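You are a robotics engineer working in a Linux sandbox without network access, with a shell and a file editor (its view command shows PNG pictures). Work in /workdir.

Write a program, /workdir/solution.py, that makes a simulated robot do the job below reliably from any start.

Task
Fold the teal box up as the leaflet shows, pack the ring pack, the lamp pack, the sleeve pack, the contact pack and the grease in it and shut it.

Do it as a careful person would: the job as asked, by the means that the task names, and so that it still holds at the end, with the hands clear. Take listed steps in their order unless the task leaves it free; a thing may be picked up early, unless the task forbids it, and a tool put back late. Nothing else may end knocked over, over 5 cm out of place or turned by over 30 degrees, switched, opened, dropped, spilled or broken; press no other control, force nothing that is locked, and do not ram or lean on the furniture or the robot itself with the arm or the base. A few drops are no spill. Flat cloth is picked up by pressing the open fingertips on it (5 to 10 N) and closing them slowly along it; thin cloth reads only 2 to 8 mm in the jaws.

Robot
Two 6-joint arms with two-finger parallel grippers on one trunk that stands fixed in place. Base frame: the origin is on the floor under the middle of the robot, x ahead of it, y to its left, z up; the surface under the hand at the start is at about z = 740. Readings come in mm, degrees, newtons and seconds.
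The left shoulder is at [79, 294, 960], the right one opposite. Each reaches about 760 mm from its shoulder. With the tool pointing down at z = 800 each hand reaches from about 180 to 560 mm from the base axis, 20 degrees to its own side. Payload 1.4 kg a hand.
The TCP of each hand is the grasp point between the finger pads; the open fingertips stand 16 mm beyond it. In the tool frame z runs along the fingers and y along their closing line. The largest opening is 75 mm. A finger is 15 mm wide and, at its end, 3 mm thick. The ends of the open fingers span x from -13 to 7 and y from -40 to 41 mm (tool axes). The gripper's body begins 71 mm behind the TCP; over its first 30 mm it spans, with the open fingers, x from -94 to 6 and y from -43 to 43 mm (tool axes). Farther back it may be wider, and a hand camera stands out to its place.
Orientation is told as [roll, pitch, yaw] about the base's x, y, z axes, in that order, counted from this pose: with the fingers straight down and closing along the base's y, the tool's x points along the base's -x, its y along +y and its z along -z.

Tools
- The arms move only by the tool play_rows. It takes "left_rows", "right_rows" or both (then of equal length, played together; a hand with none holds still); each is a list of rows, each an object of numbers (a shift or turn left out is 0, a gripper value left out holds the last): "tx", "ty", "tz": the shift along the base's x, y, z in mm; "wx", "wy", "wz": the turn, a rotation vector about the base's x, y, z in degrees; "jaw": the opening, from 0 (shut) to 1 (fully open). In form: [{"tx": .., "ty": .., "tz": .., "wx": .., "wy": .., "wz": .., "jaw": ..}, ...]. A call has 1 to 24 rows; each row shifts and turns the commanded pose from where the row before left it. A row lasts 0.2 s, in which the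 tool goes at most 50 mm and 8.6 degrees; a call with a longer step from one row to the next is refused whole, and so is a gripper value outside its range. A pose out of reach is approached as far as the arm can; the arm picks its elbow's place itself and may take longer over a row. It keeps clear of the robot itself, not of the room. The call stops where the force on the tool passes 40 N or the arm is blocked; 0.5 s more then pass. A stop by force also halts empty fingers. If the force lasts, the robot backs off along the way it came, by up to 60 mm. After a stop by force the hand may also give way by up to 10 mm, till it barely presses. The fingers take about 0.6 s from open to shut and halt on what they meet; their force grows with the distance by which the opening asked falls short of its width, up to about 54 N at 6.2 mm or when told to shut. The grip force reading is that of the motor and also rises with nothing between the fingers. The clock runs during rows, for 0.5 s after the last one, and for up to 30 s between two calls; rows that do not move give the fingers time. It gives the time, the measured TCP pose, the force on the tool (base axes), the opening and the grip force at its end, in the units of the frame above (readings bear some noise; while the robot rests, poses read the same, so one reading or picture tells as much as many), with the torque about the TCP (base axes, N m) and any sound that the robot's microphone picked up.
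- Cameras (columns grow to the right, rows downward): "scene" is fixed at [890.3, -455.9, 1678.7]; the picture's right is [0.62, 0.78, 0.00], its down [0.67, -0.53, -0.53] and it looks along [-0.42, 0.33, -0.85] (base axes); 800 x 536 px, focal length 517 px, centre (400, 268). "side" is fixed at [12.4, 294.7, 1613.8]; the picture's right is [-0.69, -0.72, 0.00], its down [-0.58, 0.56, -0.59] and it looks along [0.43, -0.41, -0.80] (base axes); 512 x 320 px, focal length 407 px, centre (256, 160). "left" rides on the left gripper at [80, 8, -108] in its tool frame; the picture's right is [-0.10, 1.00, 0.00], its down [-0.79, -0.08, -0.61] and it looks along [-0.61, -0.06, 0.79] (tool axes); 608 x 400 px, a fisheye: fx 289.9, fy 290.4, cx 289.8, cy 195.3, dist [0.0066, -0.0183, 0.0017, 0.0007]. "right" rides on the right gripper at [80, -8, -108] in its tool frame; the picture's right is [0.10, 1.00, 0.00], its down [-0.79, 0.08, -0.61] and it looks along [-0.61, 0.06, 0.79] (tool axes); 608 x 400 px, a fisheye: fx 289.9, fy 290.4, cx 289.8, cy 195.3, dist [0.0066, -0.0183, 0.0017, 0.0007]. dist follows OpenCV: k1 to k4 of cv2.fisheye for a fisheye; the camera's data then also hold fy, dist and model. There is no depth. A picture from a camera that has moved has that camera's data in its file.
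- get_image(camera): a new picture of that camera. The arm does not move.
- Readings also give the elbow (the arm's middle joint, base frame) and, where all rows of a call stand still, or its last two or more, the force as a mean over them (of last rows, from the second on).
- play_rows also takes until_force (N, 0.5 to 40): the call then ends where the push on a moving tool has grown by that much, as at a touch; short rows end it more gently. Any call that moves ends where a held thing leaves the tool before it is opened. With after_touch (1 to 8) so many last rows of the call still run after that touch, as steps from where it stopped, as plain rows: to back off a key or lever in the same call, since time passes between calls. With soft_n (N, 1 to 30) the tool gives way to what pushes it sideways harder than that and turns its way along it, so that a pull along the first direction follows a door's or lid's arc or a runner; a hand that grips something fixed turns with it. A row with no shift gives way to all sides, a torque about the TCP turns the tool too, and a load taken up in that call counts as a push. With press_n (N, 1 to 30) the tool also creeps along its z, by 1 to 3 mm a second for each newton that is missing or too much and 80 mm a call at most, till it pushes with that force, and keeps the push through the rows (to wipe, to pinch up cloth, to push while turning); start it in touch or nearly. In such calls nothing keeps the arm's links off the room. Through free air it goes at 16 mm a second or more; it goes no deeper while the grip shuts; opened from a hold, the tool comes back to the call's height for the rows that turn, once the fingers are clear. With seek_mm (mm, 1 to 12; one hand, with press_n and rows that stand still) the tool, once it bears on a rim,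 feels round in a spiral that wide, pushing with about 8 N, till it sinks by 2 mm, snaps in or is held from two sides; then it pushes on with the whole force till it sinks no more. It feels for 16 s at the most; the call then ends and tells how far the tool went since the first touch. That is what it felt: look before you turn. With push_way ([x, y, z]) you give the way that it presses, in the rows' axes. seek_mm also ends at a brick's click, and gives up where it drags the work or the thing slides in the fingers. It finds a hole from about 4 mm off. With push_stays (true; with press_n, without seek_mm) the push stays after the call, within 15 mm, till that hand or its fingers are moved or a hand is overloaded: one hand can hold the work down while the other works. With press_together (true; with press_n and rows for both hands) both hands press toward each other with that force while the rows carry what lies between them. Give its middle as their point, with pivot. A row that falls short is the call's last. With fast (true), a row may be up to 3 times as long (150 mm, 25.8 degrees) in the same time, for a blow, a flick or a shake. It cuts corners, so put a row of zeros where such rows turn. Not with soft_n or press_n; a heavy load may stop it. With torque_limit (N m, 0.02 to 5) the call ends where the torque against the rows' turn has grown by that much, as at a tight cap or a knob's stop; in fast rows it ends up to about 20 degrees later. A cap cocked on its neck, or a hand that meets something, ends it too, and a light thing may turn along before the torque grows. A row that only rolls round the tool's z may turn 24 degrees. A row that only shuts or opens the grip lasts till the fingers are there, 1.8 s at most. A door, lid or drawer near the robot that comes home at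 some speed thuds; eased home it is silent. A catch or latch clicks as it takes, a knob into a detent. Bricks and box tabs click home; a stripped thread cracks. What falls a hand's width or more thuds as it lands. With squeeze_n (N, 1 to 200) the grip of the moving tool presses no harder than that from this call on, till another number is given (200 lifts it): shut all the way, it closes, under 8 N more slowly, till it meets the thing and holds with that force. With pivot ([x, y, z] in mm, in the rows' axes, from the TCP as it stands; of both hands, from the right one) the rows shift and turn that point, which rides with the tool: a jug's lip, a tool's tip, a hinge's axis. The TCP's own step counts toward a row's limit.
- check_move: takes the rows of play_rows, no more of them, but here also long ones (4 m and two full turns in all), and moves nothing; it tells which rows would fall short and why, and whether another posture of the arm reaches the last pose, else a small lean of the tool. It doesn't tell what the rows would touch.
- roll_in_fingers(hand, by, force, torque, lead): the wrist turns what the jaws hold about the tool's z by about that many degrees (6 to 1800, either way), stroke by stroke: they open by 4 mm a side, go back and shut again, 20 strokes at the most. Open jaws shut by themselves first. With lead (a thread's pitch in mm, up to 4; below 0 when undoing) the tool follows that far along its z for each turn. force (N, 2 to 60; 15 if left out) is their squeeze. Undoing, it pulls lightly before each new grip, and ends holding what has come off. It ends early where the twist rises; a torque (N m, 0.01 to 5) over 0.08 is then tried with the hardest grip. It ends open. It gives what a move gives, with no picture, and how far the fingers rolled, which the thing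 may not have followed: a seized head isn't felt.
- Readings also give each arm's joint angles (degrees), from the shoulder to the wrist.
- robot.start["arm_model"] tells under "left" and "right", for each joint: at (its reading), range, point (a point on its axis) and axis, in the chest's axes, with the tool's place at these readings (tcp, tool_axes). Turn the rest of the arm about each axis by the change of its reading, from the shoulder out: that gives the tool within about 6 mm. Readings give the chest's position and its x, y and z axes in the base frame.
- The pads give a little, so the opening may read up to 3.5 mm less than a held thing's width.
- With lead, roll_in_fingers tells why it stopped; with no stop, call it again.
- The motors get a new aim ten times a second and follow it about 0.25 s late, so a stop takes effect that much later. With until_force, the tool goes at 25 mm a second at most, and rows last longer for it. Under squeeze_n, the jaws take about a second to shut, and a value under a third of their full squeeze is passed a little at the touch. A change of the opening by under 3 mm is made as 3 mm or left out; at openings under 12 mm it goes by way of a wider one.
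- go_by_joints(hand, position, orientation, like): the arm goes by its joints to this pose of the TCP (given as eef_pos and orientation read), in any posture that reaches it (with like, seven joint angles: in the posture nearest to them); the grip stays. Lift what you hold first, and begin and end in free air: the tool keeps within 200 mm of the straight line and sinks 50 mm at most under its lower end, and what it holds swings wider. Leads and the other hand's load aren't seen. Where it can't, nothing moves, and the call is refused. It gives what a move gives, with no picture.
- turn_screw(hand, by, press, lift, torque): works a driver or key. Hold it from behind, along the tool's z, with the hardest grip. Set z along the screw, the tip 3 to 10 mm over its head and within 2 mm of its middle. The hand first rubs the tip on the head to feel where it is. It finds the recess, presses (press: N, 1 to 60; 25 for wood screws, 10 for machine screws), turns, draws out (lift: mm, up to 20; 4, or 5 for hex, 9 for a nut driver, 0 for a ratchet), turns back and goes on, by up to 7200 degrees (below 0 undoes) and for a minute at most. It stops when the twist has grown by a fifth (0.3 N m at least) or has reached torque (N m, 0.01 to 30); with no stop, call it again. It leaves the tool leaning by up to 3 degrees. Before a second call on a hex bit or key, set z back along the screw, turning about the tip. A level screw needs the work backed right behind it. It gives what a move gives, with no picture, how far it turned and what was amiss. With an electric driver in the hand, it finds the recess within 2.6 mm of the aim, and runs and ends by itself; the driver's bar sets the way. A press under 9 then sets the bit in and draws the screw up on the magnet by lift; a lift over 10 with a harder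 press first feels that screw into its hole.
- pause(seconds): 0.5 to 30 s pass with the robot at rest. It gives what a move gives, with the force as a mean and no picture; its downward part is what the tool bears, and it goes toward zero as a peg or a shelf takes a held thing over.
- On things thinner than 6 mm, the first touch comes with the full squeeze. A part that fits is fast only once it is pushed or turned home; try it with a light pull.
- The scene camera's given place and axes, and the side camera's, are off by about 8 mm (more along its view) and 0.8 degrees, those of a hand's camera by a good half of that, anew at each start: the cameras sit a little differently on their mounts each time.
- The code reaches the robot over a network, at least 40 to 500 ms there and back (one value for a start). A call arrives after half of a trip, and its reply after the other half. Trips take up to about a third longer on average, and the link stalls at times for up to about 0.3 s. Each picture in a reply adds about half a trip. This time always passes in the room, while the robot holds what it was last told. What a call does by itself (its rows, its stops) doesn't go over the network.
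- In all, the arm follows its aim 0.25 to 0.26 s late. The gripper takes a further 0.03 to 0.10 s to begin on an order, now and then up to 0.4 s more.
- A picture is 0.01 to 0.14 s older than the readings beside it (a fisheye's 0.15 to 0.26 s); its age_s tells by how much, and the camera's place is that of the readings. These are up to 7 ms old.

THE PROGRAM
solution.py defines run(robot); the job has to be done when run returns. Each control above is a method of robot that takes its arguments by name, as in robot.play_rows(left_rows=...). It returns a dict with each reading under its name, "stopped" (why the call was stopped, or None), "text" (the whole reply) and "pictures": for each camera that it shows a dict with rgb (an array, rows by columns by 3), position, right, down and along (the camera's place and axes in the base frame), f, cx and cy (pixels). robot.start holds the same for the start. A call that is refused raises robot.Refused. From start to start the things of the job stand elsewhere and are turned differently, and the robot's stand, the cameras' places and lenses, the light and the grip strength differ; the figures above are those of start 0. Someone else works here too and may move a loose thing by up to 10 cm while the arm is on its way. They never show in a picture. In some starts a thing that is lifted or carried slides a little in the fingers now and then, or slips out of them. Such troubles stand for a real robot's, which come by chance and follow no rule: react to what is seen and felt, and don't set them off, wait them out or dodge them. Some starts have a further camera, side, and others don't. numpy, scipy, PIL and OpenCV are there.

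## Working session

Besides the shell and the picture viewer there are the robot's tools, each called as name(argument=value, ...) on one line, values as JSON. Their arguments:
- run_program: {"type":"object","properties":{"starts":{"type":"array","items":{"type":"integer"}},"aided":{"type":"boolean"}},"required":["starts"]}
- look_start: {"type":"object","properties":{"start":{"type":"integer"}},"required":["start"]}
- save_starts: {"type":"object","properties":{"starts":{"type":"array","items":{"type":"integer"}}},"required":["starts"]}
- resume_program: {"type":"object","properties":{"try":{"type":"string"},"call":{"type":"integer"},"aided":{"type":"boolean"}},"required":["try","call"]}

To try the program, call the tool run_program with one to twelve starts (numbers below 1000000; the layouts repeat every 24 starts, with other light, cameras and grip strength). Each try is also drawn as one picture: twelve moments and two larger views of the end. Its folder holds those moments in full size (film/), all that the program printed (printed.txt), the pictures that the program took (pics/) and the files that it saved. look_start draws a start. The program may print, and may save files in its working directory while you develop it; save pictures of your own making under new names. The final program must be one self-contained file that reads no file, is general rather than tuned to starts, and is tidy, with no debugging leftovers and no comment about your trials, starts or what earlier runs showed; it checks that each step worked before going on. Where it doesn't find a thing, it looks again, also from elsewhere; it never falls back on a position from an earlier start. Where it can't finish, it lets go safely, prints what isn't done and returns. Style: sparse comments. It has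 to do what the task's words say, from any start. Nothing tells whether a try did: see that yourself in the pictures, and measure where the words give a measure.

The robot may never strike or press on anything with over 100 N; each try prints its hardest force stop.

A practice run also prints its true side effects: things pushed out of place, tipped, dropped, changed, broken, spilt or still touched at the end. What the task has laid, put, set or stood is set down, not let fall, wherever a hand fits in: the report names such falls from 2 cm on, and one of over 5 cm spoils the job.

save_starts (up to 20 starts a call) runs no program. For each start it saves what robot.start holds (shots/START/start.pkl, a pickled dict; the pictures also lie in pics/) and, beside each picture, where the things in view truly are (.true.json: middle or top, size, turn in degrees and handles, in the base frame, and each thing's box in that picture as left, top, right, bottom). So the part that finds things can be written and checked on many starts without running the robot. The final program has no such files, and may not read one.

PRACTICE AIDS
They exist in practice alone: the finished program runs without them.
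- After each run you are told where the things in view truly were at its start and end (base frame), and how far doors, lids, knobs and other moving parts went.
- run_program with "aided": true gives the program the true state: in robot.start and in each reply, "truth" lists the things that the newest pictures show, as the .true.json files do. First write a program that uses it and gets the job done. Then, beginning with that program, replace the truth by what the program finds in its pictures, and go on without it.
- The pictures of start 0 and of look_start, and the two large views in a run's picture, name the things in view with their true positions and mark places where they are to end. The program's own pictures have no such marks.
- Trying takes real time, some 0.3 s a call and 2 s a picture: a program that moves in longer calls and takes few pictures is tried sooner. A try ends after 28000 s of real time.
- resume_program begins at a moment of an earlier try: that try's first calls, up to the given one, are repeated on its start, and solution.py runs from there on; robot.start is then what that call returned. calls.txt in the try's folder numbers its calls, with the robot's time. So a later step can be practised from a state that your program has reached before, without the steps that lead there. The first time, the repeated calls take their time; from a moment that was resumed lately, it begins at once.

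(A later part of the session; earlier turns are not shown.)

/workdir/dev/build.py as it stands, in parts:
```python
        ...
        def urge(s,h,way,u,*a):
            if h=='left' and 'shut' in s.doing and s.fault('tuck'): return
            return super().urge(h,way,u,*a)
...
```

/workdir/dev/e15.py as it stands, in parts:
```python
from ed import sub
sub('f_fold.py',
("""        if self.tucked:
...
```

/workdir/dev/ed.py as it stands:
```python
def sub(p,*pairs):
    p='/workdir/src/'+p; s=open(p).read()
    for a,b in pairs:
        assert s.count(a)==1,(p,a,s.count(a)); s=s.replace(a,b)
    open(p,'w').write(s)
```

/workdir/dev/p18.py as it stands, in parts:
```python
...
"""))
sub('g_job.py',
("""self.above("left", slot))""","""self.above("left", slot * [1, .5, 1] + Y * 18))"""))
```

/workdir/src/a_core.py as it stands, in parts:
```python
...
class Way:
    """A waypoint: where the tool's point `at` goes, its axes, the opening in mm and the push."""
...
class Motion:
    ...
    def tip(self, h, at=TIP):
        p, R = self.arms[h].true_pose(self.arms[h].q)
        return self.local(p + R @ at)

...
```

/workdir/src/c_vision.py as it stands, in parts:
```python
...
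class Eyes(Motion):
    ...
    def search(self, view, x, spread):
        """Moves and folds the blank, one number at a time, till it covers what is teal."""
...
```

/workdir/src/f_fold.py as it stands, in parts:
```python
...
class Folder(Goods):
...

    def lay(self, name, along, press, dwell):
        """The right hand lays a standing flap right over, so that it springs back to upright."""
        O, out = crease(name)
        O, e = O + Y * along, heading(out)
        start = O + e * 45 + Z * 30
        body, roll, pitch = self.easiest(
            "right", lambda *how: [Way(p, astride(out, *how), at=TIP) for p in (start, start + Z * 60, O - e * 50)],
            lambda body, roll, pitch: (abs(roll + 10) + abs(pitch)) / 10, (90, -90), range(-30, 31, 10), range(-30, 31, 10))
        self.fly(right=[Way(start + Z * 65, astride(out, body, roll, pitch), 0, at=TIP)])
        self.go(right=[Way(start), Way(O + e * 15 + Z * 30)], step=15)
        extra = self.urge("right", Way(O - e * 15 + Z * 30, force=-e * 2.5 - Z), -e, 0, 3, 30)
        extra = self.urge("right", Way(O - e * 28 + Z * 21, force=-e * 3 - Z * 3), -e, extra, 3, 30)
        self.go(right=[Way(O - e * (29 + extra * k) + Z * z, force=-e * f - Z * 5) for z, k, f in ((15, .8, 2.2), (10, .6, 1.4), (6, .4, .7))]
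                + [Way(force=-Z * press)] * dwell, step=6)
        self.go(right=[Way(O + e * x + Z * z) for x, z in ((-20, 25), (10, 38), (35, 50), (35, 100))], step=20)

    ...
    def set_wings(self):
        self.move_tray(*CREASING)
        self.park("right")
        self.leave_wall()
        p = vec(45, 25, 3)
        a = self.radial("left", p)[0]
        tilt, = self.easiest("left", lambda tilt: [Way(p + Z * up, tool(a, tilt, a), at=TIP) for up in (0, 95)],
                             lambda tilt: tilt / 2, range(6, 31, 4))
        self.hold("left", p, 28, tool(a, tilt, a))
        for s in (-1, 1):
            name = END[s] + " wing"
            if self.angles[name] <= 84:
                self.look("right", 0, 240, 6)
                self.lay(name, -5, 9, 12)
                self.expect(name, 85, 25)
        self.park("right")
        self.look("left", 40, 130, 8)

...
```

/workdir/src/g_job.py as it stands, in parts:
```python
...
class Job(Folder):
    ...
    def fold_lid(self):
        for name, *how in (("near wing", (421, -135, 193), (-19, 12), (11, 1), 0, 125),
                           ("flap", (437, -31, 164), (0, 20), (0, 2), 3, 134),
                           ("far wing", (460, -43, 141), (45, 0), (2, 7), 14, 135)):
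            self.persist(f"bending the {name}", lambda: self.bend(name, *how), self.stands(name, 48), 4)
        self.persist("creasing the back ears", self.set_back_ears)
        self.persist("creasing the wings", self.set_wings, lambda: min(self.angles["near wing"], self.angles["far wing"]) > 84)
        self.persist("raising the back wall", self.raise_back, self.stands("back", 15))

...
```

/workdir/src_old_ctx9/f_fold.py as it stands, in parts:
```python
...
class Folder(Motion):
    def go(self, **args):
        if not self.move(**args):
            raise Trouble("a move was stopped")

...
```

```bash
cd /workdir; cat src/a_core.py; cat src/d_hands.py
```

```text
"""Folds the teal mailer box, packs the five goods in it and shuts it. Lengths in mm, angles in degrees, forces in N."""
import contextlib
import itertools
import re

import cv2
import numpy as np
from scipy import ndimage
from scipy.optimize import least_squares
from scipy.spatial import cKDTree
from scipy.spatial.transform import Rotation

TABLE = 740.0
X, Y, Z = np.eye(3)
HANDS = ("left", "right")


class Trouble(Exception):
    """A step did not work."""


# ---------------------------------------------------------------- geometry

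def vec(*a):
    return np.array(a, float)


def unit(v):
    return v / (np.linalg.norm(v) + 1e-12)


def turn(axis, deg):
    x, y, z = axis
    K = np.array([[0, -z, y], [z, 0, -x], [-y, x, 0]])
    a = np.radians(deg)
    return np.eye(3) + np.sin(a) * K + (1 - np.cos(a)) * K @ K


def rotvec(v):
    return turn(unit(v), np.linalg.norm(v))


def logrot(R):
    return Rotation.from_matrix(R).as_rotvec(degrees=True)


def heading(deg):
    return turn(Z, deg) @ X


def bearing(v):
    return np.degrees(np.arctan2(v[1], v[0]))


def wrap(deg):
    return (deg + 180) % 360 - 180


def tool(body, tilt=0, toward=0):
    """Fingers down, the gripper's body toward one bearing, the tips tilted toward another."""
    return turn(heading(toward - 90), tilt) @ turn(Z, body) @ np.diag([-1.0, 1, -1])


# ---------------------------------------------------------------- arms

TIP = vec(0, 0, 16)
STIFFNESS = vec(80, 80, 80, 10, 10, 10)   # N m / rad
BENDING = vec(0, .07, .08, .4, .45, 0)    # degrees / N m that the readings miss
MOST_GIVE = 100.0, 16.0                   # mm, degrees; much more counts as a blocked arm
REST = vec(0, 0, 90, 0, 90, 0)
ALONG, WALL = heading(102), -672.0        # the arms keep to the left of this plane


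class Arm:
    """Kinematics of one arm. errors: joint offsets, shift, camera shift, camera turn."""

    def __init__(self, name):
        self.name = name
        self.sign = s = 1 if name == "right" else -1
        self.base = vec(60, -300 * s, 960)
        self.points = self.base + [[0, 0, 0], [20, 0, 0], [20, 0, 264], [265, 0, 324], [339, 0, 324], [339, 0, 324]]
        self.axes = np.array([Z * s, Y, Y, Y, -Z * s, X * s])
        self.errors = np.zeros(15)
        self.q = self.aim = None
        self.lag = np.zeros(6)

    def chain(self, q):
        R, t, P, A = np.eye(3), np.zeros(3), [], []
        for point, axis, angle in zip(self.points, self.axes, q - REST):
            P.append(R @ point + t)
            A.append(R @ axis)
            R = R @ turn(axis, angle)
            t = P[-1] - R @ point
        return R @ (self.base + [505.3, 0, 280]) + t, R @ turn(Y, 90), np.array(P), np.array(A)

    def fk(self, q):
        return self.chain(q)[:2]

    def ik(self, p, R):
        """Joint angles, and the room that is left to the nearest limit."""
        x, _, z = R.T
        wrist = p - 166.3 * z - 44 * x
        out = heading(bearing(wrist - self.base))
        pitch = np.arctan2(-z[2], z @ out)
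        up = out * np.sin(pitch) + Z * np.cos(pitch)
        J = wrist - self.base - 74 * (out * np.cos(pitch) - Z * np.sin(pitch)) - 20 * out
        span = np.linalg.norm(J)
        a, b, d = 264, 252.2, np.clip(span, 20, 515)
        q2 = 90 - np.degrees(np.arctan2(J[2], J @ out) + np.arccos((a * a + d * d - b * b) / (2 * a * d)))
        q3 = 193.76 - np.degrees(np.arccos((a * a + b * b - d * d) / (2 * a * b)))
        q4 = np.degrees(pitch) - q2 - q3 + 90
        side = self.sign * np.degrees(np.arcsin(z @ np.cross(Z, out)))
        q6 = self.sign * np.degrees(np.arctan2(x @ np.cross(up, z), -x @ up))
        room = min((510 - span) / 2, 88 - abs(q4), 75 - abs(side), 118 - abs(q6), 165 - q3,
                   (p[0] + R[0] @ [80, 0, -108] - 190) / 3, (p[0] + R[0] @ [-94, 0, -90] - 165) / 3,
                   (wrist[0] - 180) / 3, (J[0] + 20 * out[0] - 132) / 2,
                   (min((wrist + 110 * up) @ ALONG, wrist @ ALONG - 20) - WALL - 40) / 3)
        return vec(self.sign * bearing(out), q2, q3, q4, 90 - side, q6), room

    def sag(self, q):
        p, R, P, A = self.chain(q)
        loads = ((P[1:3].mean(0), 1.2, 1), (P[2:4].mean(0), 1.0, 2), (P[4], .5, 3), (p + R @ [-44, 0, -110], 1.0, 5))
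        torque = sum(np.cross(at - P, -9.81e-3 * kg * Z) * (np.arange(6) <= last)[:, None] for at, kg, last in loads)
        return BENDING * (torque * A).sum(1)

    def shift(self, errors):
        q = vec(0, 20, 90, 70, 90, 0)
        return errors[6:9] + self.fk(q)[0] - self.fk(q + np.r_[0, 0, 0, errors[3:6]])[0]

    def true_pose(self, q, errors=None):
        errors = self.errors if errors is None else errors
        p, R = self.fk(q + errors[:6] + self.sag(q))
        return p + self.shift(errors), R

    def command(self, point, R, at=TIP, force=None):
        """Joint aim that puts the tool's point `at` on `point` while it pushes with `force`."""
        q = self.ik(point - R @ at - self.shift(self.errors), R)[0] - self.errors[:6]
        q = q - self.sag(q) + self.lag
        if force is not None:
            p, R, P, A = self.chain(q)
            give = np.degrees(np.cross(A, p + R @ at - P) @ force / 1000 / STIFFNESS)
            p1, R1 = self.fk(q + give)
            q = q + give / max(1, np.linalg.norm(p1 - p) / MOST_GIVE[0], np.linalg.norm(logrot(R1 @ R.T)) / MOST_GIVE[1])
        return q


class Way:
    """A waypoint: where the tool's point `at` goes, its axes, the opening in mm and the push."""

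    def __init__(self, point=None, R=None, jaw=None, force=None, at=None):
        self.point, self.R, self.jaw, self.force, self.at = point, R, jaw, force, at


def line(start, end, step):
    """Rows (place, axes, opening) from one pose to another."""
    (p, R), (p1, R1, jaw) = start, end
    w = logrot(R1 @ R.T)
    n = int(max(np.linalg.norm(p1 - p) / step, np.linalg.norm(w) / 8)) + 1
    return [(p + (p1 - p) * k / n, rotvec(w * k / n) @ R, jaw) for k in range(1, n + 1)]


class Motion:
    """Moves the hands along waypoints that are given in a frame on the table."""

    def __init__(self, robot):
        self.robot = robot
        self.arms = {h: Arm(h) for h in HANDS}
        self.origin, self.axes = vec(0, 0, TABLE), np.eye(3)
        self.read, self.clicks = {}, 0
        self.take(robot.start)
        self.want = {}
        for h in HANDS:
            self.resync(h)

    def take(self, reply):
        self.read.update(reply)
        for h, arm in self.arms.items():
            if h + "_eef_pos" in reply:
                R = Rotation.from_euler("xyz", reply[h + "_orientation"], degrees=True).as_matrix() @ tool(0)
                arm.q = arm.ik(vec(*reply[h + "_eef_pos"]), R)[0]
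        return reply

    def call(self, name, **args):
        reply = getattr(self.robot, name)(**args)
        self.clicks += reply["text"].count("click")
        return self.take(reply)

    def resync(self, h):
        arm = self.arms[h]
        arm.aim = arm.fk(arm.q)
        self.relax(h)

    def relax(self, h):
        """The next waypoints count from where the hand is."""
        arm = self.arms[h]
        p, R = arm.true_pose(arm.q)
        self.want[h], arm.lag = Way(p + R @ TIP, R, at=TIP), np.zeros(6)

    def restate(self, h):
        """A stop leaves the commanded pose a little unknown; this sets it outright."""
        p, R = self.arms[h].aim
        self.call("go_by_joints", hand=h, position=p.tolist(), like=list(self.read[h + "_joint angles"]),
                  orientation=Rotation.from_matrix(R @ tool(0).T).as_euler("xyz", degrees=True).tolist())

    def trim(self, h):
        """Makes up for what the joints trail by, as long as the hand goes on the same way."""
        arm = self.arms[h]
        arm.lag = np.clip(arm.ik(*arm.aim)[0] - arm.q, -2.5, 2.5)

    def world(self, p):
        return self.origin + self.axes @ p

    def local(self, p):
        return (p - self.origin) @ self.axes

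    def tip(self, h, at=TIP):
        p, R = self.arms[h].true_pose(self.arms[h].q)
        return self.local(p + R @ at)

    def resolve(self, h, way):
        """Fills what the waypoint leaves out from the one before, and gives the joint aim."""
        last = self.want[h]
        at = last.at if way.at is None else way.at
        point = last.point + last.R @ (at - last.at) if way.point is None else self.world(way.point)
        R = last.R if way.R is None else self.axes @ way.R
        force = None if way.force is None else self.axes @ way.force
        self.want[h] = Way(point, R, way.jaw, force, at)
        return self.arms[h].command(point, R, at, force)

    def go(self, step=45, **hands):
        """Straight lines, at most `step` mm a row."""
        paths = {}
        for h in HANDS:
            pose = self.arms[h].aim
            for way in hands.pop(h, ()):
                start, pose = pose, self.arms[h].fk(self.resolve(h, way))
                paths.setdefault(h, []).extend(line(start, (*pose, way.jaw), step))
        self.play(paths, **hands)

    def fly(self, carrying=False, **hands):
        """Through free air, by the joints."""
        paths = {}
        for h, ways in hands.items():
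            arm = self.arms[h]
            q, arm.lag = arm.ik(*arm.aim)[0], np.zeros(6)
            for way in ways:
                q1 = self.resolve(h, way)
                for n in range(1, 80):
                    poses = [arm.fk(q + (q1 - q) * k / n) for k in range(n + 1)]
                    if all(np.linalg.norm(a[0] - b[0]) < 48 and np.trace(a[1] @ b[1].T) > 2.9785
                           for a, b in zip(poses, poses[1:])):
                        break
                paths.setdefault(h, []).extend((*pose, way.jaw) for pose in poses[1:])
                q = q1
        self.play(paths, carrying)

    def play(self, paths, carrying=False, **options):
        """Card that slips in the fingers stops a call. Unless a thing is being carried, the paths are then taken up again."""
        slips = 0
        while any(paths.values()):
            parts, args = {h: path[:24] for h, path in paths.items() if path}, {}
            count = max(map(len, parts.values()))
            for h, part in parts.items():
                arm, rows = self.arms[h], []
                for p, R, jaw in part:
                    step = np.r_[p - arm.aim[0], logrot(R @ arm.aim[1].T)]
                    rows.append(dict(zip(("tx", "ty", "tz", "wx", "wy", "wz"), np.round(step, 4).tolist())))
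                    if jaw is not None:
                        rows[-1]["jaw"] = float(np.clip(jaw / 75, 0, 1))
                    arm.aim = p, R
                args[h + "_rows"] = rows + [{"tx": 0.0}] * (count - len(rows))
            reply = self.call("play_rows", **args, **options)
            slip = re.search(r"row (\d+).*left the tool", reply["stopped"] or "")
            if slip and not carrying and (slips := slips + 1) < 5:
                for h, arm in self.arms.items():
                    first, *rest = paths.get(h, [])[int(slip[1]) - 1:] or [(*arm.aim, None)]
                    arm.aim = arm.fk(arm.q)
                    paths[h] = line(arm.aim, first, 20) + rest
                continue
            halted = [h for h in HANDS if reply["stopped"] or h + " hand out of reach" in reply["text"]]
            for h in halted:
                self.resync(h)
            if halted:
                raise Trouble(reply["stopped"] or "a pose was out of reach")
            paths = {h: path[24:] for h, path in paths.items()}
# ---------------------------------------------------------------- small moves

HULL = np.array([(x, y, -71) for x in (-94, 6) for y in (-43, 43)] + [(102, y, z) for y in (-26, 26) for z in (-90, -130)])
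KNUCKLES = np.array([(x, y, -58) for x in (-92, 5) for y in (-63, 63)])   # of the open hand
PARKED = {"left": (vec(330, 300, 930), tool(-20)), "right": (vec(300, -420, 930), tool(0))}


def finger(side, jaw):
    return TIP + Y * side * jaw / 2


def astride(out, body, roll, pitch):
    """Jaws closing along bearing `out`; roll lifts the outer finger, pitch leans along the crease."""
    return turn(heading(out - 90), roll) @ tool(out + body, pitch, out + 90)


def landing(p):
    return [Way(p + Z * 14), Way(p + Z * 7), Way(p + Z), Way(p - Z * 4)]


def backed(way, mm, jaw):
    return Way(way.point - way.R[:, 2] * mm, way.R, jaw, at=way.at)


class Hands(Eyes):
    def __init__(self, robot):
        super().__init__(robot)
        self.holding = {}

    def radial(self, h, p):
        d = (self.world(p) - self.arms[h].base) @ self.axes
        return bearing(d), np.hypot(d[0], d[1])

    def lean(self, h, p):
        a, r = self.radial(h, p)
        return tool(a, np.clip((r - 350) / 6.5, -8, 42), a)

    def ease(self, h, *ways):
        """Room of the waypoints to the joints' limits, the trunk and the table; more than 9 is no better."""
        arm, room = self.arms[h], 9
        for way in ways:
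            R, p = self.axes @ way.R, self.world(way.point)
            aim = arm.fk(arm.command(p, R, way.at, None if way.force is None else self.axes @ way.force))
            tcp = p - R @ way.at
            room = min(room, arm.ik(*aim)[1], arm.ik(tcp, R)[1] - 3, (HULL @ R[2]).min() + tcp[2] - TABLE - 12)
            if way.jaw == 75:
                room = min(room, ((KNUCKLES @ aim[1][0]).min() + aim[0][0] - 178) / 3)
        return room

    def easiest(self, h, ways, cost, *choices):
        """Of all combinations of the choices, the one whose waypoints are reached best for its cost."""
        best = -np.inf, None
        for option in sorted(itertools.product(*choices), key=lambda o: cost(*o)):
            if 9 - cost(*option) > best[0]:
                best = max(best, (self.ease(h, *ways(*option)) - cost(*option), option), key=lambda b: b[0])
        return best[1]

    def placed(self, p, R, jaw=None):
        """A waypoint given in the robot's frame."""
        return Way(self.local(p), self.axes.T @ R, jaw, at=TIP)

    def offset(self, x, y, yaw):
        return self.local(vec(x, y, TABLE)), wrap(yaw - self.state[BOX][2])

    def opening(self, h):
        return self.read[h + "_opening"]

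    def shut_jaws(self, h, force=200):
        self.go(**{h: [Way(jaw=0)] * 4}, squeeze_n=force)
        self.arms[h].lag = np.zeros(6)
        return self.opening(h)

    def pinch(self, h, what):
        if self.shut_jaws(h) < 1.2:
            raise Trouble("missed the " + what)

    def hold(self, h, p, press, R=None):
        """Presses the box to the table with the shut fingertips."""
        if self.holding.get(h) != tuple(p):
            self.rise(h)
            self.fly(**{h: [Way(p + Z * 95, self.lean(h, p) if R is None else R, 0, at=TIP)]})
            self.go(**{h: landing(p) + [Way(p, force=-Z * press)]}, step=20)
            self.holding[h] = tuple(p)

    def rise(self, *hands):
        ways = {h: [Way(), Way(self.tip(h) * [1, 1, 0] + Z * 110, at=TIP)] for h in hands if self.tip(h)[2] < 80}
        for h in hands:
            self.holding.pop(h, None)
        if ways:
            self.go(**ways, step=35)

    def park(self, *hands):
        self.rise(*hands)
        self.fly(**{h: [self.placed(*PARKED[h])] for h in hands})

    def urge(self, h, way, u, extra=0, within=2.5, most=35):
        """Aims beyond the waypoint, along u, till the soft arm has got there."""
        for _ in range(4):
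            self.go(**{h: [Way(way.point + u * extra, way.R, way.jaw, way.force, way.at)]}, step=10)
            short = (way.point - self.tip(h, self.want[h].at)) @ u
            if short < within or extra == most:
                break
            extra = min(extra + short * 1.1, most)
        return extra

    def above(self, h, p):
        """Waypoints to a pose from which the hand's camera looks down on p."""
        a = self.radial(h, p)[0]

        def ways(tilt, near):
            return [Way(p + heading(a) * (near - 21 - 3.6 * tilt) + Z * 175, tool(a, tilt, a), at=TIP)]

        return ways(*self.easiest(h, ways, lambda tilt, near: abs(tilt - 14) / 8 + abs(near) / 15,
                                  (-6, 4, 14, 24, 34), (-40, 0, 40, 80))) + [Way()] * 2

    def look(self, h, x=0, y=0, moved=3):
        """Finds the box anew from above one of its points; if that fails, from round about."""
        self.unsure(moved)
        self.rise(h)
        for attempt, (dx, dy) in enumerate(((0, 0), (-40, 30), (40, 60))):
            self.fly(**{h: self.above(h, vec(x + dx, y - dy * self.arms[h].sign, 0))})
            if self.fit(self.view(h), rough=moved > 15 or attempt > 0):
                return
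            self.unsure(30)
        raise Trouble("lost sight of the box")

    def measure(self, h, name, guess, doubt, x, y, moved=3):
        self.expect(name, guess, doubt)
        self.look(h, x, y, moved)
        return self.angles[name]
```

```bash
cd /workdir; for d in runs/081_* runs/082_* runs/083_*; do echo "--- $d"; awk '/^== 15/{f=1} /^== 16/{f=0} f' $d/out.txt | grep -c "lay"; done 2>/dev/null | paste - - | head -40; awk '/^== 15/{f=1} /^== 16/{f=0} f' runs/083_start379/out.txt | cut -c1-170 | head -70
```

```text
--- runs/081_start241	14
--- runs/081_start254	15
--- runs/081_start255	14
--- runs/081_start259	16
--- runs/081_start297	0
--- runs/081_start298	14
--- runs/081_start299	0
--- runs/081_start304	15
--- runs/081_start305	15
--- runs/081_start308	15
--- runs/081_start309	16
--- runs/081_start311	0
--- runs/082_start336	14
--- runs/082_start338	14
--- runs/082_start339	14
--- runs/082_start341	15
--- runs/082_start344	20
--- runs/082_start345	20
--- runs/082_start347	14
--- runs/082_start348	14
--- runs/082_start349	14
--- runs/082_start354	13
--- runs/082_start356	14
--- runs/082_start359	14
--- runs/083_start361	13
--- runs/083_start364	14
--- runs/083_start366	16
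--- runs/083_start367	15
--- runs/083_start370	19
--- runs/083_start374	14
--- runs/083_start375	13
--- runs/083_start376	14
--- runs/083_start377	16
--- runs/083_start379	25
--- runs/083_start381	21
--- runs/083_start382	15
== 15 creasing the wings after #246 real 36
#247 park t=586 r[194 352 190] e[1 -1 0] F[-2 0 -2] o0/44 | 444,-42,189 
#248 leave_wall t=588 l[31 -85 112] e[-1 0 -1] F[5 -5 -1] o40/0 | T=83 I=96
#249 hold t=590 l[44 25 101] e[-1 0 3] F[5 -9 -2] o0/43 | 
#250 hold t=594 l[50 25 0] e[5 0 -3] F[-1 0 19] o0/43 | 
#251 look t=596 r[73 232 179] e[2 -2 4] F[0 1 1] o0/43 | 
 fit right ok 292/0 e[-1.7 0. -1.5] T:73/83
#253 lay t=601 r[-140 236 100] e[2 1 4] F[12 1 -1] o0/44 | 
#254 lay t=603 r[-117 236 35] e[-4 1 4] F[-8 0 -2] o0/43 | Lw=87
#255 lay t=605 r[-83 236 32] e[-1 1 1] F[-5 0 0] o0/43 | 444,-42,188 Lid=0 Lw=124
#256 lay t=607 r[-63 237 18] e[6 2 -4] F[-5 -1 2] o0/43 | Lw=160
#257 lay t=612 r[-49 236 3] e[19 1 -5] F[1 1 11] o0/44 | Lw=86
#258 lay t=616 r[-130 236 99] e[2 1 -3] F[8 0 -2] o0/43 | Lw=73
#259 look t=619 r[71 233 176] e[0 -1 1] F[-2 -1 0] o0/43 | 
 fit right ok 286/0 e[-0.6 -2.5 0. ] T:72/83
#261 lay t=624 r[143 235 97] e[1 0 1] F[-6 1 0] o0/44 | 
#262 lay t=626 r[119 236 33] e[7 1 2] F[0 2 2] o0/43 | Rw=63
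#263 lay t=628 r[89 235 33] e[7 0 2] F[6 1 1] o0/43 | Rw=105
#264 lay t=629 r[84 235 32] e[10 0 0] F[6 0 2] o0/43 | Rw=113
#265 lay t=631 r[71 235 23] e[10 0 0] F[2 1 2] o0/43 | Rw=142
#266 lay t=636 r[67 237 8] e[2 2 0] F[0 0 7] o0/43 | Rw=172
#267 lay t=639 r[134 234 101] e[2 -1 -1] F[0 0 -2] o0/43 | Rw=98
#268 park t=642 r[196 349 191] e[2 -3 1] F[5 -2 -3] o0/43 | 
#269 rise t=644 l[50 25 107] e[1 0 -3] F[6 -7 -2] o0/44 | 
#270 look t=646 l[93 36 170] e[1 0 -5] F[1 0 -2] o0/43 | 
 fit left ok 196/1 e[-3.2 -3.7 0.4] T:72/83
#272 look t=649 l[49 -108 172] e[0 4 -3] F[-3 1 0] o0/43 | 
 fit left ok 229/12 e[4. -2.3 -0.9] T:72/83
#274 take_wall t=652 l[45 -82 107] e[3 1 3] F[0 0 1] o44/0 | 
#275 take_wall t=654 l[26 -78 30] e[1 5 4] F[2 -3 2] o44/0 | 
#276 take_wall t=656 l[26 -80 30] e[1 3 4] F[1 -1 0] o9/56 | 444,-48,188 I=98
#277 park t=657 r[194 353 192] e[1 -2 2] F[1 0 1] o0/43 | 
#278 leave_wall t=660 l[28 -80 115] e[2 0 0] F[0 1 -3] o40/0 | T=82 I=97
#279 hold t=662 l[45 26 101] e[0 1 3] F[-3 5 0] o0/43 | 
#280 hold t=666 l[49 25 1] e[4 0 -2] F[-1 1 19] o0/43 | 
#281 look t=668 r[73 235 178] e[2 1 3] F[0 1 0] o0/43 | 
 fit right ok 297/0 e[-1.6 -1.9 -0.5] T:70/82
#283 lay t=672 r[-138 237 102] e[4 2 5] F[9 0 0] o0/43 | 
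#284 lay t=675 r[-113 236 33] e[-1 1 1] F[-6 0 0] o0/43 | Lw=86
#285 lay t=677 r[-76 236 27] e[6 1 -4] F[-4 1 2] o0/43 | Lw=135
#286 lay t=679 r[-43 235 10] e[26 0 -13] F[3 1 2] o0/43 | 443,-48,188 Lw=125
#287 lay t=684 r[-36 235 2] e[32 0 -5] F[4 1 12] o0/43 | Lw=88
#288 lay t=687 r[-129 234 99] e[3 -1 -2] F[1 0 -4] o0/43 | Lw=70
#289 park t=691 r[191 351 192] e[1 3 2] F[-6 2 1] o0/43 | 
#290 rise t=693 l[44 18 105] e[0 -1 -5] F[2 -2 -2] o0/44 | 444,-48,188 
#291 look t=695 l[93 38 173] e[0 2 -2] F[-1 1 0] o0/43 | 
 fit left ok 199/0 e[-3.1 -3. -0.4] T:70/82
#293 look t=698 l[51 -108 175] e[1 3 0] F[-2 2 0] o0/42 | 
 fit left ok 197/2 e[0.7 -2.2 -1.3] T:70/82
#295 take_wall t=701 l[43 -82 107] e[2 1 2] F[0 0 1] o44/0 | 
#296 take_wall t=703 l[26 -79 31] e[1 4 5] F[0 0 1] o44/0 | 
#297 take_wall t=705 l[26 -80 30] e[1 3 4] F[2 -2 0] o9/56 | 444,-53,187 I=98 LBe=94
#298 park t=706 r[189 352 191] e[2 2 1] F[-2 0 0] o0/43 | 
#299 leave_wall t=708 l[28 -80 116] e[2 0 1] F[2 -1 -2] o40/0 | 
#300 hold t=711 l[47 24 101] e[2 -1 3] F[4 -5 -1] o0/44 | 
#301 hold t=714 l[50 27 1] e[5 2 -2] F[-1 3 18] o0/43 | 
#302 look t=717 r[74 235 178] e[3 1 3] F[2 0 0] o0/43 | 
 fit right ok 289/0 e[-1. -1.4 0.2] T:69/82
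#304 lay t=721 r[-138 237 100] e[4 2 4] F[11 1 -1] o0/43 | 
#305 lay t=724 r[-112 237 33] e[0 2 2] F[-4 1 0] o0/43 | Lw=87
#306 lay t=726 r[-75 236 30] e[8 1 -2] F[-8 1 -1] o0/43 | Lw=135
#307 lay t=728 r[-49 236 13] e[20 1 -10] F[-2 0 1] o0/43 | Lw=148
#308 lay t=733 r[-32 236 3] e[36 1 -5] F[7 -1 14] o0/43 | Lw=89
#309 lay t=736 r[-128 235 99] e[4 0 -2] F[0 -1 -1] o0/43 | Lw=70
#310 park t=740 r[188 345 191] e[0 0 1] F[-6 2 1] o0/43 | 
#311 rise t=742 l[49 22 105] e[1 1 -5] F[2 -2 -3] o0/43 | 
#312 look t=744 l[93 38 173] e[1 2 -2] F[-1 2 0] o0/43 | 
 fit left ok 196/0 e[-2.5 -3.7 0.1] T:69/82
#314 let_go t=746 l[92 38 176] e[1 2 4] F[1 -1 0] o0/43 | 
#315 let_go t=748 l[93 39 179] e[1 1 2] F[0 -1 -1] o14/0 | 
```

```bash
cd /workdir; cat > dev/laystat.py <<'E'
import glob,re,sys
for run in sys.argv[1:]:
  for d in sorted(glob.glob(f'/workdir/runs/{run}_*')):
    try: L=open(d+'/out.txt').read().split('== 15')[1].split('== 16')[0].split('\n')
    except Exception: continue
    seq=[];cur=None
    for l in L:
        if ' lay ' in l:
            m=re.search(r'r\[(-?\d+) (-?\d+) (-?\d+)\] e\[(-?\d+) (-?\d+) (-?\d+)\]',l); x,y,z,ex,ey,ez=map(int,m.groups())
            a=re.search(r'[LR]w=(\d+)',l)
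            if cur is None: cur=[]; seq.append(cur)
            cur.append((x,z,ex,a and int(a[1])))
        else: cur=None
    for c in seq:
        if (c[0][0]<0)==(len(sys.argv)>0): print(d[-12:],' '.join(f"({x},{z} e{ex} {a or ''})" for x,z,ex,a in c[2:]))
E
python3 dev/laystat.py 081 082 083
```

```text
081_start241 (-84,29 e-2 120) (-75,22 e-6 136) (-67,20 e-4 149) (-61,7 e5 172) (-132,97 e0 99)
081_start254 (-84,29 e-2 121) (-70,21 e-1 146) (-64,6 e4 172) (-133,95 e-1 98)
081_start255 (-82,32 e0 121) (-67,22 e2 148) (-61,8 e7 172) (-131,99 e1 99)
081_start259 (-85,30 e-3 120) (-76,23 e-7 137) (-67,22 e-6 148) (-62,9 e3 172) (-132,97 e0 99)
081_start298 (-85,31 e-3 121) (-71,21 e-2 142) (-65,6 e3 172) (-131,98 e1 98)
081_start304 (-84,28 e-2 121) (-72,21 e-3 142) (-65,19 e0 152) (-60,7 e7 172) (-130,97 e2 100)
081_start305 (-84,30 e-2 120) (-70,21 e-1 146) (-64,6 e4 172) (-133,97 e0 98)
081_start308 (-83,29 e-1 122) (-73,22 e-4 140) (-66,20 e-1 152) (-60,8 e6 172) (-132,98 e0 99)
081_start309 (-83,27 e-1 121) (-73,20 e-4 142) (-66,18 e-1 153) (-61,7 e6 172) (-132,96 e0 99)
082_start336 (-83,29 e-1 121) (-72,20 e-3 144) (-67,7 e1 172) (-132,99 e0 98)
082_start338 (-83,30 e-1 121) (-71,21 e-2 144) (-66,7 e2 172) (-131,97 e1 98)
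082_start339 (-83,30 e-1 120) (-68,20 e1 148) (-62,6 e6 172) (-132,99 e0 99)
082_start341 (-84,31 e-2 121) (-65,18 e4 156) (-57,6 e11 172) (-131,97 e2 100)
082_start344 (-83,32 e-1 124) (-62,18 e7 158) (-44,1 e24 84) (-129,98 e3 73)
082_start344 (-77,28 e5 131) (-57,14 e12 163) (-54,6 e15 172) (-130,99 e3 101)
082_start345 (-87,31 e-4 123) (-84,33 e-7 126) (-48,13 e16 125) (-34,3 e32 80) (-131,97 e1 70)
082_start345 (-81,29 e1 127) (-66,18 e3 156) (-63,7 e5 172) (-132,99 e0 100)
082_start347 (-82,29 e0 120) (-69,21 e1 144) (-60,6 e8 172) (-131,99 e1 98)
082_start348 (-84,28 e-2 121) (-74,20 e-5 143) (-64,18 e0 156) (-60,7 e6 172) (-131,96 e1 100)
082_start349 (-83,29 e0 122) (-69,20 e0 147) (-65,7 e3 172) (-131,94 e1 98)
082_start354 (-81,31 e1 122) (-67,21 e2 148) (-60,7 e8 172) (-131,99 e1 99)
082_start356 (-84,29 e-2 120) (-71,19 e-2 148) (-65,6 e3 172) (-132,96 e1 99)
082_start359 (-82,32 e0 120) (-65,20 e4 152) (-60,5 e8 172) (-131,98 e1 99)
083_start361 (-89,30 e-6 121) (-83,31 e-8 124) (-62,19 e0 157) (-59,8 e6 172) (-135,98 e-3 100)
083_start364 (-83,30 e-1 120) (-71,21 e-1 144) (-63,5 e5 172) (-131,99 e1 98)
083_start366 (-84,28 e-1 121) (-72,19 e-3 146) (-66,18 e0 154) (-62,5 e4 172) (-133,95 e-1 99)
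083_start367 (-83,29 e-1 121) (-70,20 e-1 146) (-65,7 e3 172) (-130,96 e2 99)
083_start370 (-84,32 e-2 125) (-60,17 e9 160) (-35,1 e33 79) (-130,99 e2 )
083_start370 (-80,29 e2 127) (-62,17 e7 158) (-59,7 e9 172) (-131,98 e2 100)
083_start374 (-81,31 e1 124) (-65,20 e4 153) (-61,7 e7 172) (-129,96 e3 99)
083_start375 (-86,32 e-4 121) (-82,32 e-4 125) (-61,20 e4 157) (-59,8 e8 172) (-134,99 e-2 99)
083_start376 (-82,32 e0 120) (-70,23 e0 142) (-64,7 e5 172) (-133,100 e-1 98)
083_start377 (-83,30 e-1 120) (-73,21 e-4 141) (-66,20 e-1 150) (-60,7 e7 172) (-133,97 e-1 99)
083_start379 (-83,32 e-1 124) (-63,18 e6 160) (-49,3 e19 86) (-130,99 e2 73)
083_start379 (-76,27 e6 135) (-43,10 e26 125) (-36,2 e32 88) (-129,99 e3 70)
083_start379 (-75,30 e8 135) (-49,13 e20 148) (-32,3 e36 89) (-128,99 e4 70)
083_start381 (-81,30 e1 120) (-70,22 e-1 146) (-66,9 e2 172) (-131,94 e1 99)
083_start382 (-83,28 e-1 121) (-70,20 e0 146) (-63,6 e5 172) (-131,96 e1 98)
```

```bash
cd /workdir/dev; cat > e084.py <<'E'
from ed import sub
sub('f_fold.py',
('''    def lay(self, name, along, press, dwell):
''','''    def lay(self, name, along, press, dwell, push=1.0, reach=29):
'''),
('''        extra = self.urge("right", Way(O - e * 15 + Z * 30, force=-e * 2.5 - Z), -e, 0, 3, 30)
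        extra = self.urge("right", Way(O - e * 28 + Z * 21, force=-e * 3 - Z * 3), -e, extra, 3, 30)
        self.go(right=[Way(O - e * (29 + extra * k) + Z * z, force=-e * f - Z * 5) for z, k, f in ((15, .8, 2.2), (10, .6, 1.4), (6, .4, .7))]
                + [Way(force=-Z * press)] * dwell, step=6)
''','''        extra = 0
        for r, z, ahead, down in ((15, 30, 2.5, 1), (reach - 1, 21, 3, 3)):
            goal = O - e * r + Z * z
            extra = self.urge("right", Way(goal, force=-e * ahead * push - Z * down), -e, min(extra, extra * push), 3, 30)
            extra -= 1.5 * max((goal - self.tip("right")) @ e - 1, 0)
        self.go(right=[Way(O - e * (reach + min(extra, extra * k)) + Z * z, force=-e * ahead * push - Z * 5)
                       for z, k, ahead in ((15, .8, 2.2), (10, .6, 1.4), (6, .4, .7))] + [Way(force=-Z * press)] * dwell, step=6)
'''),
('''                self.lay(name, -5, 9, 12)
''','''                self.lay(name, -5, 9, 12, *((.6, 26) if s < 0 else ()))
'''))
sub('g_job.py',('''self.angles["far wing"]) > 84)''','''self.angles["far wing"]) > 84, 5)'''))
E
python3 e084.py; cd ..; python3 - <<'E'
import glob,re
for d in sorted(glob.glob('/workdir/runs/083_*')):
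    L=open(d+'/out.txt').read().split('== 4')[1].split('== 6')[0].split('\n')
    o=''
    for l in L:
        if ' lay ' in l:
            m=re.search(r'r\[(-?\d+) (-?\d+) (-?\d+)\] e\[(-?\d+) (-?\d+) (-?\d+)\]',l); x,y,z,ex,ey,ez=map(int,m.groups())
            if z<40: o+=f"({x},{z} e{ex}) "
    print(d[-12:],o)
E
grep -n "lay\|== 15" runs/083_start379/out.txt | head -3; grep -n "== 15" runs/082_start34[45]/out.txt runs/083_start370/out.txt
```

```text
083_start361 (123,29 e6) (96,28 e10) (92,28 e16) (89,26 e19) (82,21 e25) (81,21 e33) (81,20 e37) (81,17 e21) (-129,37 e-13) (-88,32 e-1) (-79,26 e-6) (-79,26 e-11) (-77,27 e-15) (-75,28 e-17) (-86,16 e-20) 
083_start364 (124,31 e8) (94,31 e8) (91,30 e13) (88,29 e16) (79,23 e19) (79,22 e25) (78,22 e30) (77,21 e34) (78,17 e17) (-127,36 e-10) (-89,34 e-3) (-77,26 e-4) (-77,26 e-7) (-77,26 e-11) (-75,27 e-13) (-86,14 e-18) 
083_start366 (123,29 e7) (94,29 e7) (91,28 e13) (89,28 e16) (81,21 e20) (80,21 e28) (80,21 e35) (79,20 e36) (79,16 e19) (-127,35 e-10) (-91,32 e-4) (-91,33 e-9) (-88,32 e-12) (-78,26 e-14) (-78,26 e-18) (-75,28 e-20) (-87,15 e-22) 
083_start367 (123,29 e6) (96,29 e10) (91,28 e15) (90,27 e19) (89,27 e21) (80,21 e25) (79,21 e31) (78,21 e35) (79,17 e18) (-129,37 e-12) (-87,32 e0) (-78,25 e-5) (-78,26 e-10) (-76,27 e-13) (-86,15 e-18) 
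083_start370 (124,31 e7) (95,30 e8) (90,29 e13) (89,29 e16) (80,23 e20) (80,22 e27) (79,22 e33) (78,21 e35) (78,16 e18) (-127,36 e-11) (-90,34 e-3) (-89,34 e-6) (-78,26 e-8) (-78,26 e-13) (-77,27 e-16) (-75,28 e-19) (-86,15 e-20) 
083_start374 (123,30 e7) (94,29 e8) (92,28 e14) (90,27 e17) (89,27 e20) (80,21 e24) (80,21 e31) (79,20 e36) (79,16 e19) (-130,38 e-14) (-88,33 e-1) (-79,25 e-6) (-79,26 e-12) (-76,28 e-15) (-85,16 e-18) 
083_start375 (123,32 e6) (93,31 e7) (89,30 e11) (79,24 e13) (78,23 e19) (78,22 e24) (77,22 e27) (77,18 e15) (-127,36 e-10) (-90,34 e-4) (-90,34 e-8) (-89,34 e-11) (-78,27 e-13) (-76,27 e-16) (-89,14 e-22) 
083_start376 (125,31 e8) (95,30 e8) (92,29 e15) (90,29 e19) (89,28 e21) (74,23 e20) (74,18 e9) (-127,39 e-11) (-87,34 e0) (-78,27 e-5) (-78,27 e-9) (-76,28 e-12) (-86,16 e-18) 
083_start377 (124,31 e7) (97,29 e10) (92,28 e17) (89,27 e20) (78,22 e22) (78,21 e28) (78,21 e32) (77,21 e34) (78,16 e17) (-128,37 e-12) (-88,32 e-1) (-79,25 e-6) (-79,26 e-12) (-76,27 e-15) (-85,16 e-17) 
083_start379 (123,32 e6) (95,31 e9) (91,29 e14) (88,29 e16) (77,23 e18) (77,22 e22) (76,22 e25) (76,18 e13) (-128,38 e-11) (-87,33 e-1) (-79,26 e-5) (-78,26 e-10) (-75,28 e-12) (-84,17 e-16) 
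083_start381 (125,30 e9) (97,28 e11) (93,27 e18) (88,27 e21) (76,22 e22) (76,19 e11) (-129,37 e-13) (-89,34 e-2) (-80,25 e-7) (-79,25 e-13) (-75,28 e-15) (-87,14 e-20) 
083_start382 (124,31 e8) (95,30 e9) (91,29 e14) (89,28 e17) (81,22 e22) (80,22 e29) (80,21 e36) (79,21 e36) (79,16 e19) (-127,36 e-10) (-90,35 e-3) (-89,34 e-6) (-77,27 e-7) (-77,27 e-10) (-76,27 e-13) (-88,13 e-20) 
121:#113 lay t=250 r[148 0 97] e[2 0 0] F[-3 -1 0] o0/40 | 
122:#114 lay t=253 r[123 0 32] e[6 0 1] F[3 2 -3] o0/40 | 443,-208,191 R=67 B=0
123:#115 lay t=255 r[95 0 31] e[9 0 -1] F[6 0 0] o0/40 | R=103
runs/082_start344/out.txt:253:== 15 creasing the wings after #232 real 34
runs/082_start345/out.txt:242:== 15 creasing the wings after #223 real 31
runs/083_start370/out.txt:283:== 15 creasing the wings after #264 real 33
```

```bash
cd /workdir; python3 dev/build.py LIMIT=100 && python3 -c "import ast;ast.parse(open('solution.py').read())" && tail -2 solution.py
```

```text
import sys; sys.path.insert(0,'/workdir/dev'); import build; Job=build.logged(Job,globals(),**{'LIMIT': 100})
```

run_program(starts=[379,344,345,370,385,387,388,390,396,399,402,407], aided=true)

```text
start 379: the program ran to its end; ended at 1005 s after 454 calls; force stops 0; side effects: none; picture: runs/084_start379/film.png
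truly, at the start (base frame, mm): teal box middle [499.0, -243.0, 741.0], turned -171.0 degrees; ring pack middle [547.0, 10.0, 750.0], turned -5.0 degrees; teal box inside top [499.0, -245.0, 743.0], turned -171.0 degrees; lamp pack middle [668.0, 81.0, 751.0], turned -96.0 degrees; sleeve pack middle [580.0, 156.0, 750.0], turned -138.0 degrees; contact pack middle [395.0, -5.0, 749.0], turned -141.0 degrees; grease middle [442.0, 129.0, 750.0], turned -89.0 degrees; teal box right front ear middle [355.0, -153.0, 741.0], turned to -0.0 degrees (shut 90.0, open 0.0); green patch plug middle [405.0, 227.0, 745.0], turned -78.0 degrees; teal box right side middle [373.0, -264.0, 741.0], turned to 0.0 degrees (shut 90.0, open 0.0); green patch lead middle [287.0, 261.0, 743.0]; teal box front wall middle [481.0, -132.0, 741.0], turned to -0.0 degrees (shut 90.0, open 0.0); teal box wall top middle [476.0, -102.0, 741.0], turned to -0.0 degrees (shut 90.0, open 0.0); green patch plug middle [382.0, 339.0, 745.0], turned -78.0 degrees; teal box inner wall middle [472.0, -73.0, 741.0], turned to -0.0 degrees (shut 90.0, open 0.0); teal box right back ear middle [391.0, -375.0, 741.0], turned to 0.0 degrees (shut 90.0, open 0.0)
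truly, at the end (base frame, mm): teal box middle [402.0, -34.0, 741.0], turned -149.0 degrees; ring pack middle [466.0, -39.0, 753.0], turned -58.0 degrees; lamp pack middle [390.0, -6.0, 754.0], turned 121.0 degrees; contact pack middle [339.0, -34.0, 752.0], turned 121.0 degrees; grease middle [392.0, -83.0, 754.0], turned -153.0 degrees; green patch plug middle [382.0, 339.0, 745.0], turned -78.0 degrees; green patch lead middle [287.0, 261.0, 743.0]; blue patch plug middle [374.0, 384.0, 746.0], turned -78.0 degrees; green patch plug middle [405.0, 227.0, 745.0], turned -78.0 degrees; blue patch lead middle [255.0, 418.0, 743.0]; blue patch plug middle [351.0, 496.0, 746.0], turned -78.0 degrees; teal box left front ear middle [420.0, 75.0, 768.0], turned to 89.6 degrees (shut 90.0, open 0.0); teal box wall top middle [358.0, 38.0, 795.0], turned to 81.4 degrees (shut 90.0, open 0.0); purple patch plug middle [341.0, 541.0, 746.0], turned -78.0 degrees; teal box front wall middle [357.0, 41.0, 768.0], turned to 89.5 degrees (shut 90.0, open 0.0); teal box inner wall middle [360.0, 34.0, 769.0], turned to 97.7 degrees (shut 90.0, open 0.0)
truly, parts that move: teal box right front ear turns from 90 (shut) to 0 (open) degrees: -0 at the start, -27.9 to 134.1 on the way, 89.6 at the end; teal box right side turns from 90 (shut) to 0 (open) degrees: 0 at the start, -0.1 to 148.1 on the way, 89.6 at the end; teal box front wall turns from 90 (shut) to 0 (open) degrees: -0 at the start, -0.1 to 90.5 on the way, 89.5 at the end; teal box wall top turns from 90 (shut) to 0 (open) degrees: -0 at the start, -0.1 to 96.9 on the way, 81.4 at the end; teal box inner wall turns from 90 (shut) to 0 (open) degrees: -0 at the start, -0 to 109.8 on the way, 97.7 at the end; teal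 box right back ear turns from 90 (shut) to 0 (open) degrees: 0 at the start, -27.6 to 172 on the way, 94.9 at the end; teal box right lid wing turns from 90 (shut) to 0 (open) degrees: 0 at the start, 0 to 172 on the way, 100 at the end; teal box back wall turns from 90 (shut) to 0 (open) degrees: -0 at the start, -2.6 to 89.3 on the way, 89.3 at the end

start 344: the program ran to its end; ended at 801 s after 384 calls; force stops 0; side effects: none; picture: runs/084_start344/film.png
truly, at the start (base frame, mm): teal box middle [505.0, 21.0, 741.0], turned 161.0 degrees; ring pack middle [612.0, 309.0, 750.0], turned -54.0 degrees; teal box inside top [505.0, 19.0, 743.0], turned 161.0 degrees; lamp pack middle [536.0, 373.0, 751.0], turned -38.0 degrees; sleeve pack middle [393.0, 244.0, 750.0], turned -137.0 degrees; contact pack middle [462.0, 310.0, 749.0], turned 155.0 degrees; grease middle [301.0, 219.0, 750.0], turned -89.0 degrees; teal box right back ear middle [347.0, -43.0, 741.0], turned to 0.0 degrees (shut 90.0, open 0.0); teal box right side middle [384.0, 63.0, 741.0], turned to 0.0 degrees (shut 90.0, open 0.0); teal box right lid wing middle [320.0, -152.0, 741.0], turned to 0.0 degrees (shut 90.0, open 0.0); teal box back wall middle [468.0, -86.0, 741.0], turned to -0.0 degrees (shut 90.0, open 0.0); teal box right front ear middle [422.0, 169.0, 741.0], turned to -0.0 degrees (shut 90.0, open 0.0); green patch lead middle [287.0, 473.0, 743.0]; teal box lid middle [432.0, -188.0, 741.0], turned to 0.0 degrees (shut 90.0, open 0.0); green patch plug middle [405.0, 439.0, 745.0], turned -78.0 degrees; teal box front wall middle [543.0, 128.0, 741.0], turned to -0.0 degrees (shut 90.0, open 0.0)
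truly, at the end (base frame, mm): teal box middle [411.0, -25.0, 741.0], turned -151.0 degrees; ring pack middle [478.0, -36.0, 753.0], turned -64.0 degrees; teal box inside top [412.0, -27.0, 743.0], turned -151.0 degrees; lamp pack middle [397.0, 2.0, 754.0], turned -60.0 degrees; green patch plug middle [405.0, 439.0, 745.0], turned -78.0 degrees; green patch lead middle [287.0, 473.0, 743.0]; teal box wall top middle [370.0, 48.0, 795.0], turned to 87.2 degrees (shut 90.0, open 0.0); teal box left front ear middle [433.0, 83.0, 768.0], turned to 89.6 degrees (shut 90.0, open 0.0); teal box front wall middle [368.0, 50.0, 768.0], turned to 89.5 degrees (shut 90.0, open 0.0); teal box inner wall middle [372.0, 44.0, 769.0], turned to 92.0 degrees (shut 90.0, open 0.0); teal box lid flap middle [374.0, 40.0, 770.0], turned to 87.0 degrees (shut 90.0, open 0.0); teal box right front ear middle [307.0, 12.0, 768.0], turned to 89.6 degrees (shut 90.0, open 0.0); teal box right back ear middle [388.0, -132.0, 768.0], turned to 92.3 degrees (shut 90.0, open 0.0); blue patch plug middle [374.0, 596.0, 746.0], turned -78.0 degrees; teal box left side middle [499.0, 25.0, 768.0], turned to 89.6 degrees (shut 90.0, open 0.0); teal box left lid wing middle [494.0, 18.0, 773.0], turned to 98.6 degrees (shut 90.0, open 0.0)
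truly, parts that move: teal box right back ear turns from 90 (shut) to 0 (open) degrees: 0 at the start, -26.9 to 172 on the way, 92.3 at the end; teal box right side turns from 90 (shut) to 0 (open) degrees: 0 at the start, -0.1 to 147.8 on the way, 89.6 at the end; teal box right lid wing turns from 90 (shut) to 0 (open) degrees: 0 at the start, 0 to 172 on the way, 97.9 at the end; teal box back wall turns from 90 (shut) to 0 (open) degrees: -0 at the start, -2.7 to 90.4 on the way, 90.2 at the end; teal box right front ear turns from 90 (shut) to 0 (open) degrees: -0 at the start, -27.8 to 139.7 on the way, 89.6 at the end; teal box lid turns from 90 (shut) to 0 (open) degrees: 0 at the start, -2.9 to 92.9 on the way, 92.9 at the end; teal box front wall turns from 90 (shut) to 0 (open) degrees: -0 at the start, -1 to 90.6 on the way, 89.5 at the end; teal box lid flap turns from 90 (shut) to 0 (open) degrees: 0 at the start, 0 to 132.3 on the way, 87 at the end

start 345: the program ran to its end; ended at 764 s after 396 calls; force stops 0; side effects: none; picture: runs/084_start345/film.png
truly, at the start (base frame, mm): teal box middle [460.0, -162.0, 741.0], turned 168.0 degrees; ring pack middle [521.0, 155.0, 750.0], turned 33.0 degrees; teal box inside top [459.0, -164.0, 743.0], turned 168.0 degrees; lamp pack middle [466.0, 255.0, 751.0], turned -99.0 degrees; sleeve pack middle [315.0, 63.0, 750.0], turned -1.0 degrees; contact pack middle [351.0, 165.0, 749.0], turned -94.0 degrees; grease middle [385.0, 310.0, 750.0], turned 112.0 degrees; teal box right side middle [334.0, -136.0, 741.0], turned to 0.0 degrees (shut 90.0, open 0.0); teal box right front ear middle [357.0, -26.0, 741.0], turned to -0.0 degrees (shut 90.0, open 0.0); teal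 box right back ear middle [312.0, -246.0, 741.0], turned to 0.0 degrees (shut 90.0, open 0.0); teal box front wall middle [483.0, -51.0, 741.0], turned to -0.0 degrees (shut 90.0, open 0.0); teal box wall top middle [489.0, -22.0, 741.0], turned to -0.0 degrees (shut 90.0, open 0.0); teal box inner wall middle [495.0, 7.0, 741.0], turned to -0.0 degrees (shut 90.0, open 0.0); teal box back wall middle [437.0, -273.0, 741.0], turned to -0.0 degrees (shut 90.0, open 0.0); teal box right lid wing middle [299.0, -358.0, 741.0], turned to 0.0 degrees (shut 90.0, open 0.0); teal box left side middle [585.0, -188.0, 741.0], turned to 0.0 degrees (shut 90.0, open 0.0)
truly, at the end (base frame, mm): teal box middle [406.0, -28.0, 741.0], turned -151.0 degrees; ring pack middle [465.0, -35.0, 753.0], turned -61.0 degrees; teal box inside top [407.0, -30.0, 743.0], turned -151.0 degrees; lamp pack middle [386.0, 2.0, 754.0], turned 119.0 degrees; sleeve pack middle [436.0, 29.0, 753.0], turned -60.0 degrees; contact pack middle [339.0, -23.0, 752.0], turned 119.0 degrees; grease middle [383.0, -84.0, 754.0], turned -32.0 degrees; green patch plug middle [369.0, 404.0, 745.0], turned -78.0 degrees; green patch lead middle [252.0, 438.0, 743.0]; teal box wall top middle [365.0, 45.0, 795.0], turned to 81.5 degrees (shut 90.0, open 0.0); teal box left front ear middle [429.0, 80.0, 768.0], turned to 89.6 degrees (shut 90.0, open 0.0); green patch plug middle [346.0, 516.0, 745.0], turned -78.0 degrees; teal box front wall middle [364.0, 47.0, 768.0], turned to 89.5 degrees (shut 90.0, open 0.0); teal box inner wall middle [367.0, 41.0, 769.0], turned to 97.6 degrees (shut 90.0, open 0.0); teal box lid flap middle [369.0, 37.0, 769.0], turned to 86.7 degrees (shut 90.0, open 0.0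); blue patch plug middle [339.0, 561.0, 746.0], turned -78.0 degrees
truly, parts that move: teal box right side turns from 90 (shut) to 0 (open) degrees: 0 at the start, -0.1 to 147.9 on the way, 89.7 at the end; teal box right front ear turns from 90 (shut) to 0 (open) degrees: -0 at the start, -27.8 to 140.6 on the way, 89.6 at the end; teal box right back ear turns from 90 (shut) to 0 (open) degrees: 0 at the start, -27.1 to 172 on the way, 94 at the end; teal box front wall turns from 90 (shut) to 0 (open) degrees: -0 at the start, -1.9 to 90.6 on the way, 89.5 at the end; teal box wall top turns from 90 (shut) to 0 (open) degrees: -0 at the start, -0.5 to 98.3 on the way, 81.5 at the end; teal box inner wall turns from 90 (shut) to 0 (open) degrees: -0 at the start, -0.2 to 109.7 on the way, 97.6 at the end; teal box back wall turns from 90 (shut) to 0 (open) degrees: -0 at the start, -6 to 89.9 on the way, 89.8 at the end; teal box right lid wing turns from 90 (shut) to 0 (open) degrees: 0 at the start, 0 to 172 on the way, 97.2 at the end

start 370: the program ran to its end; ended at 776 s after 409 calls; force stops 0; side effects: none; picture: runs/084_start370/film.png
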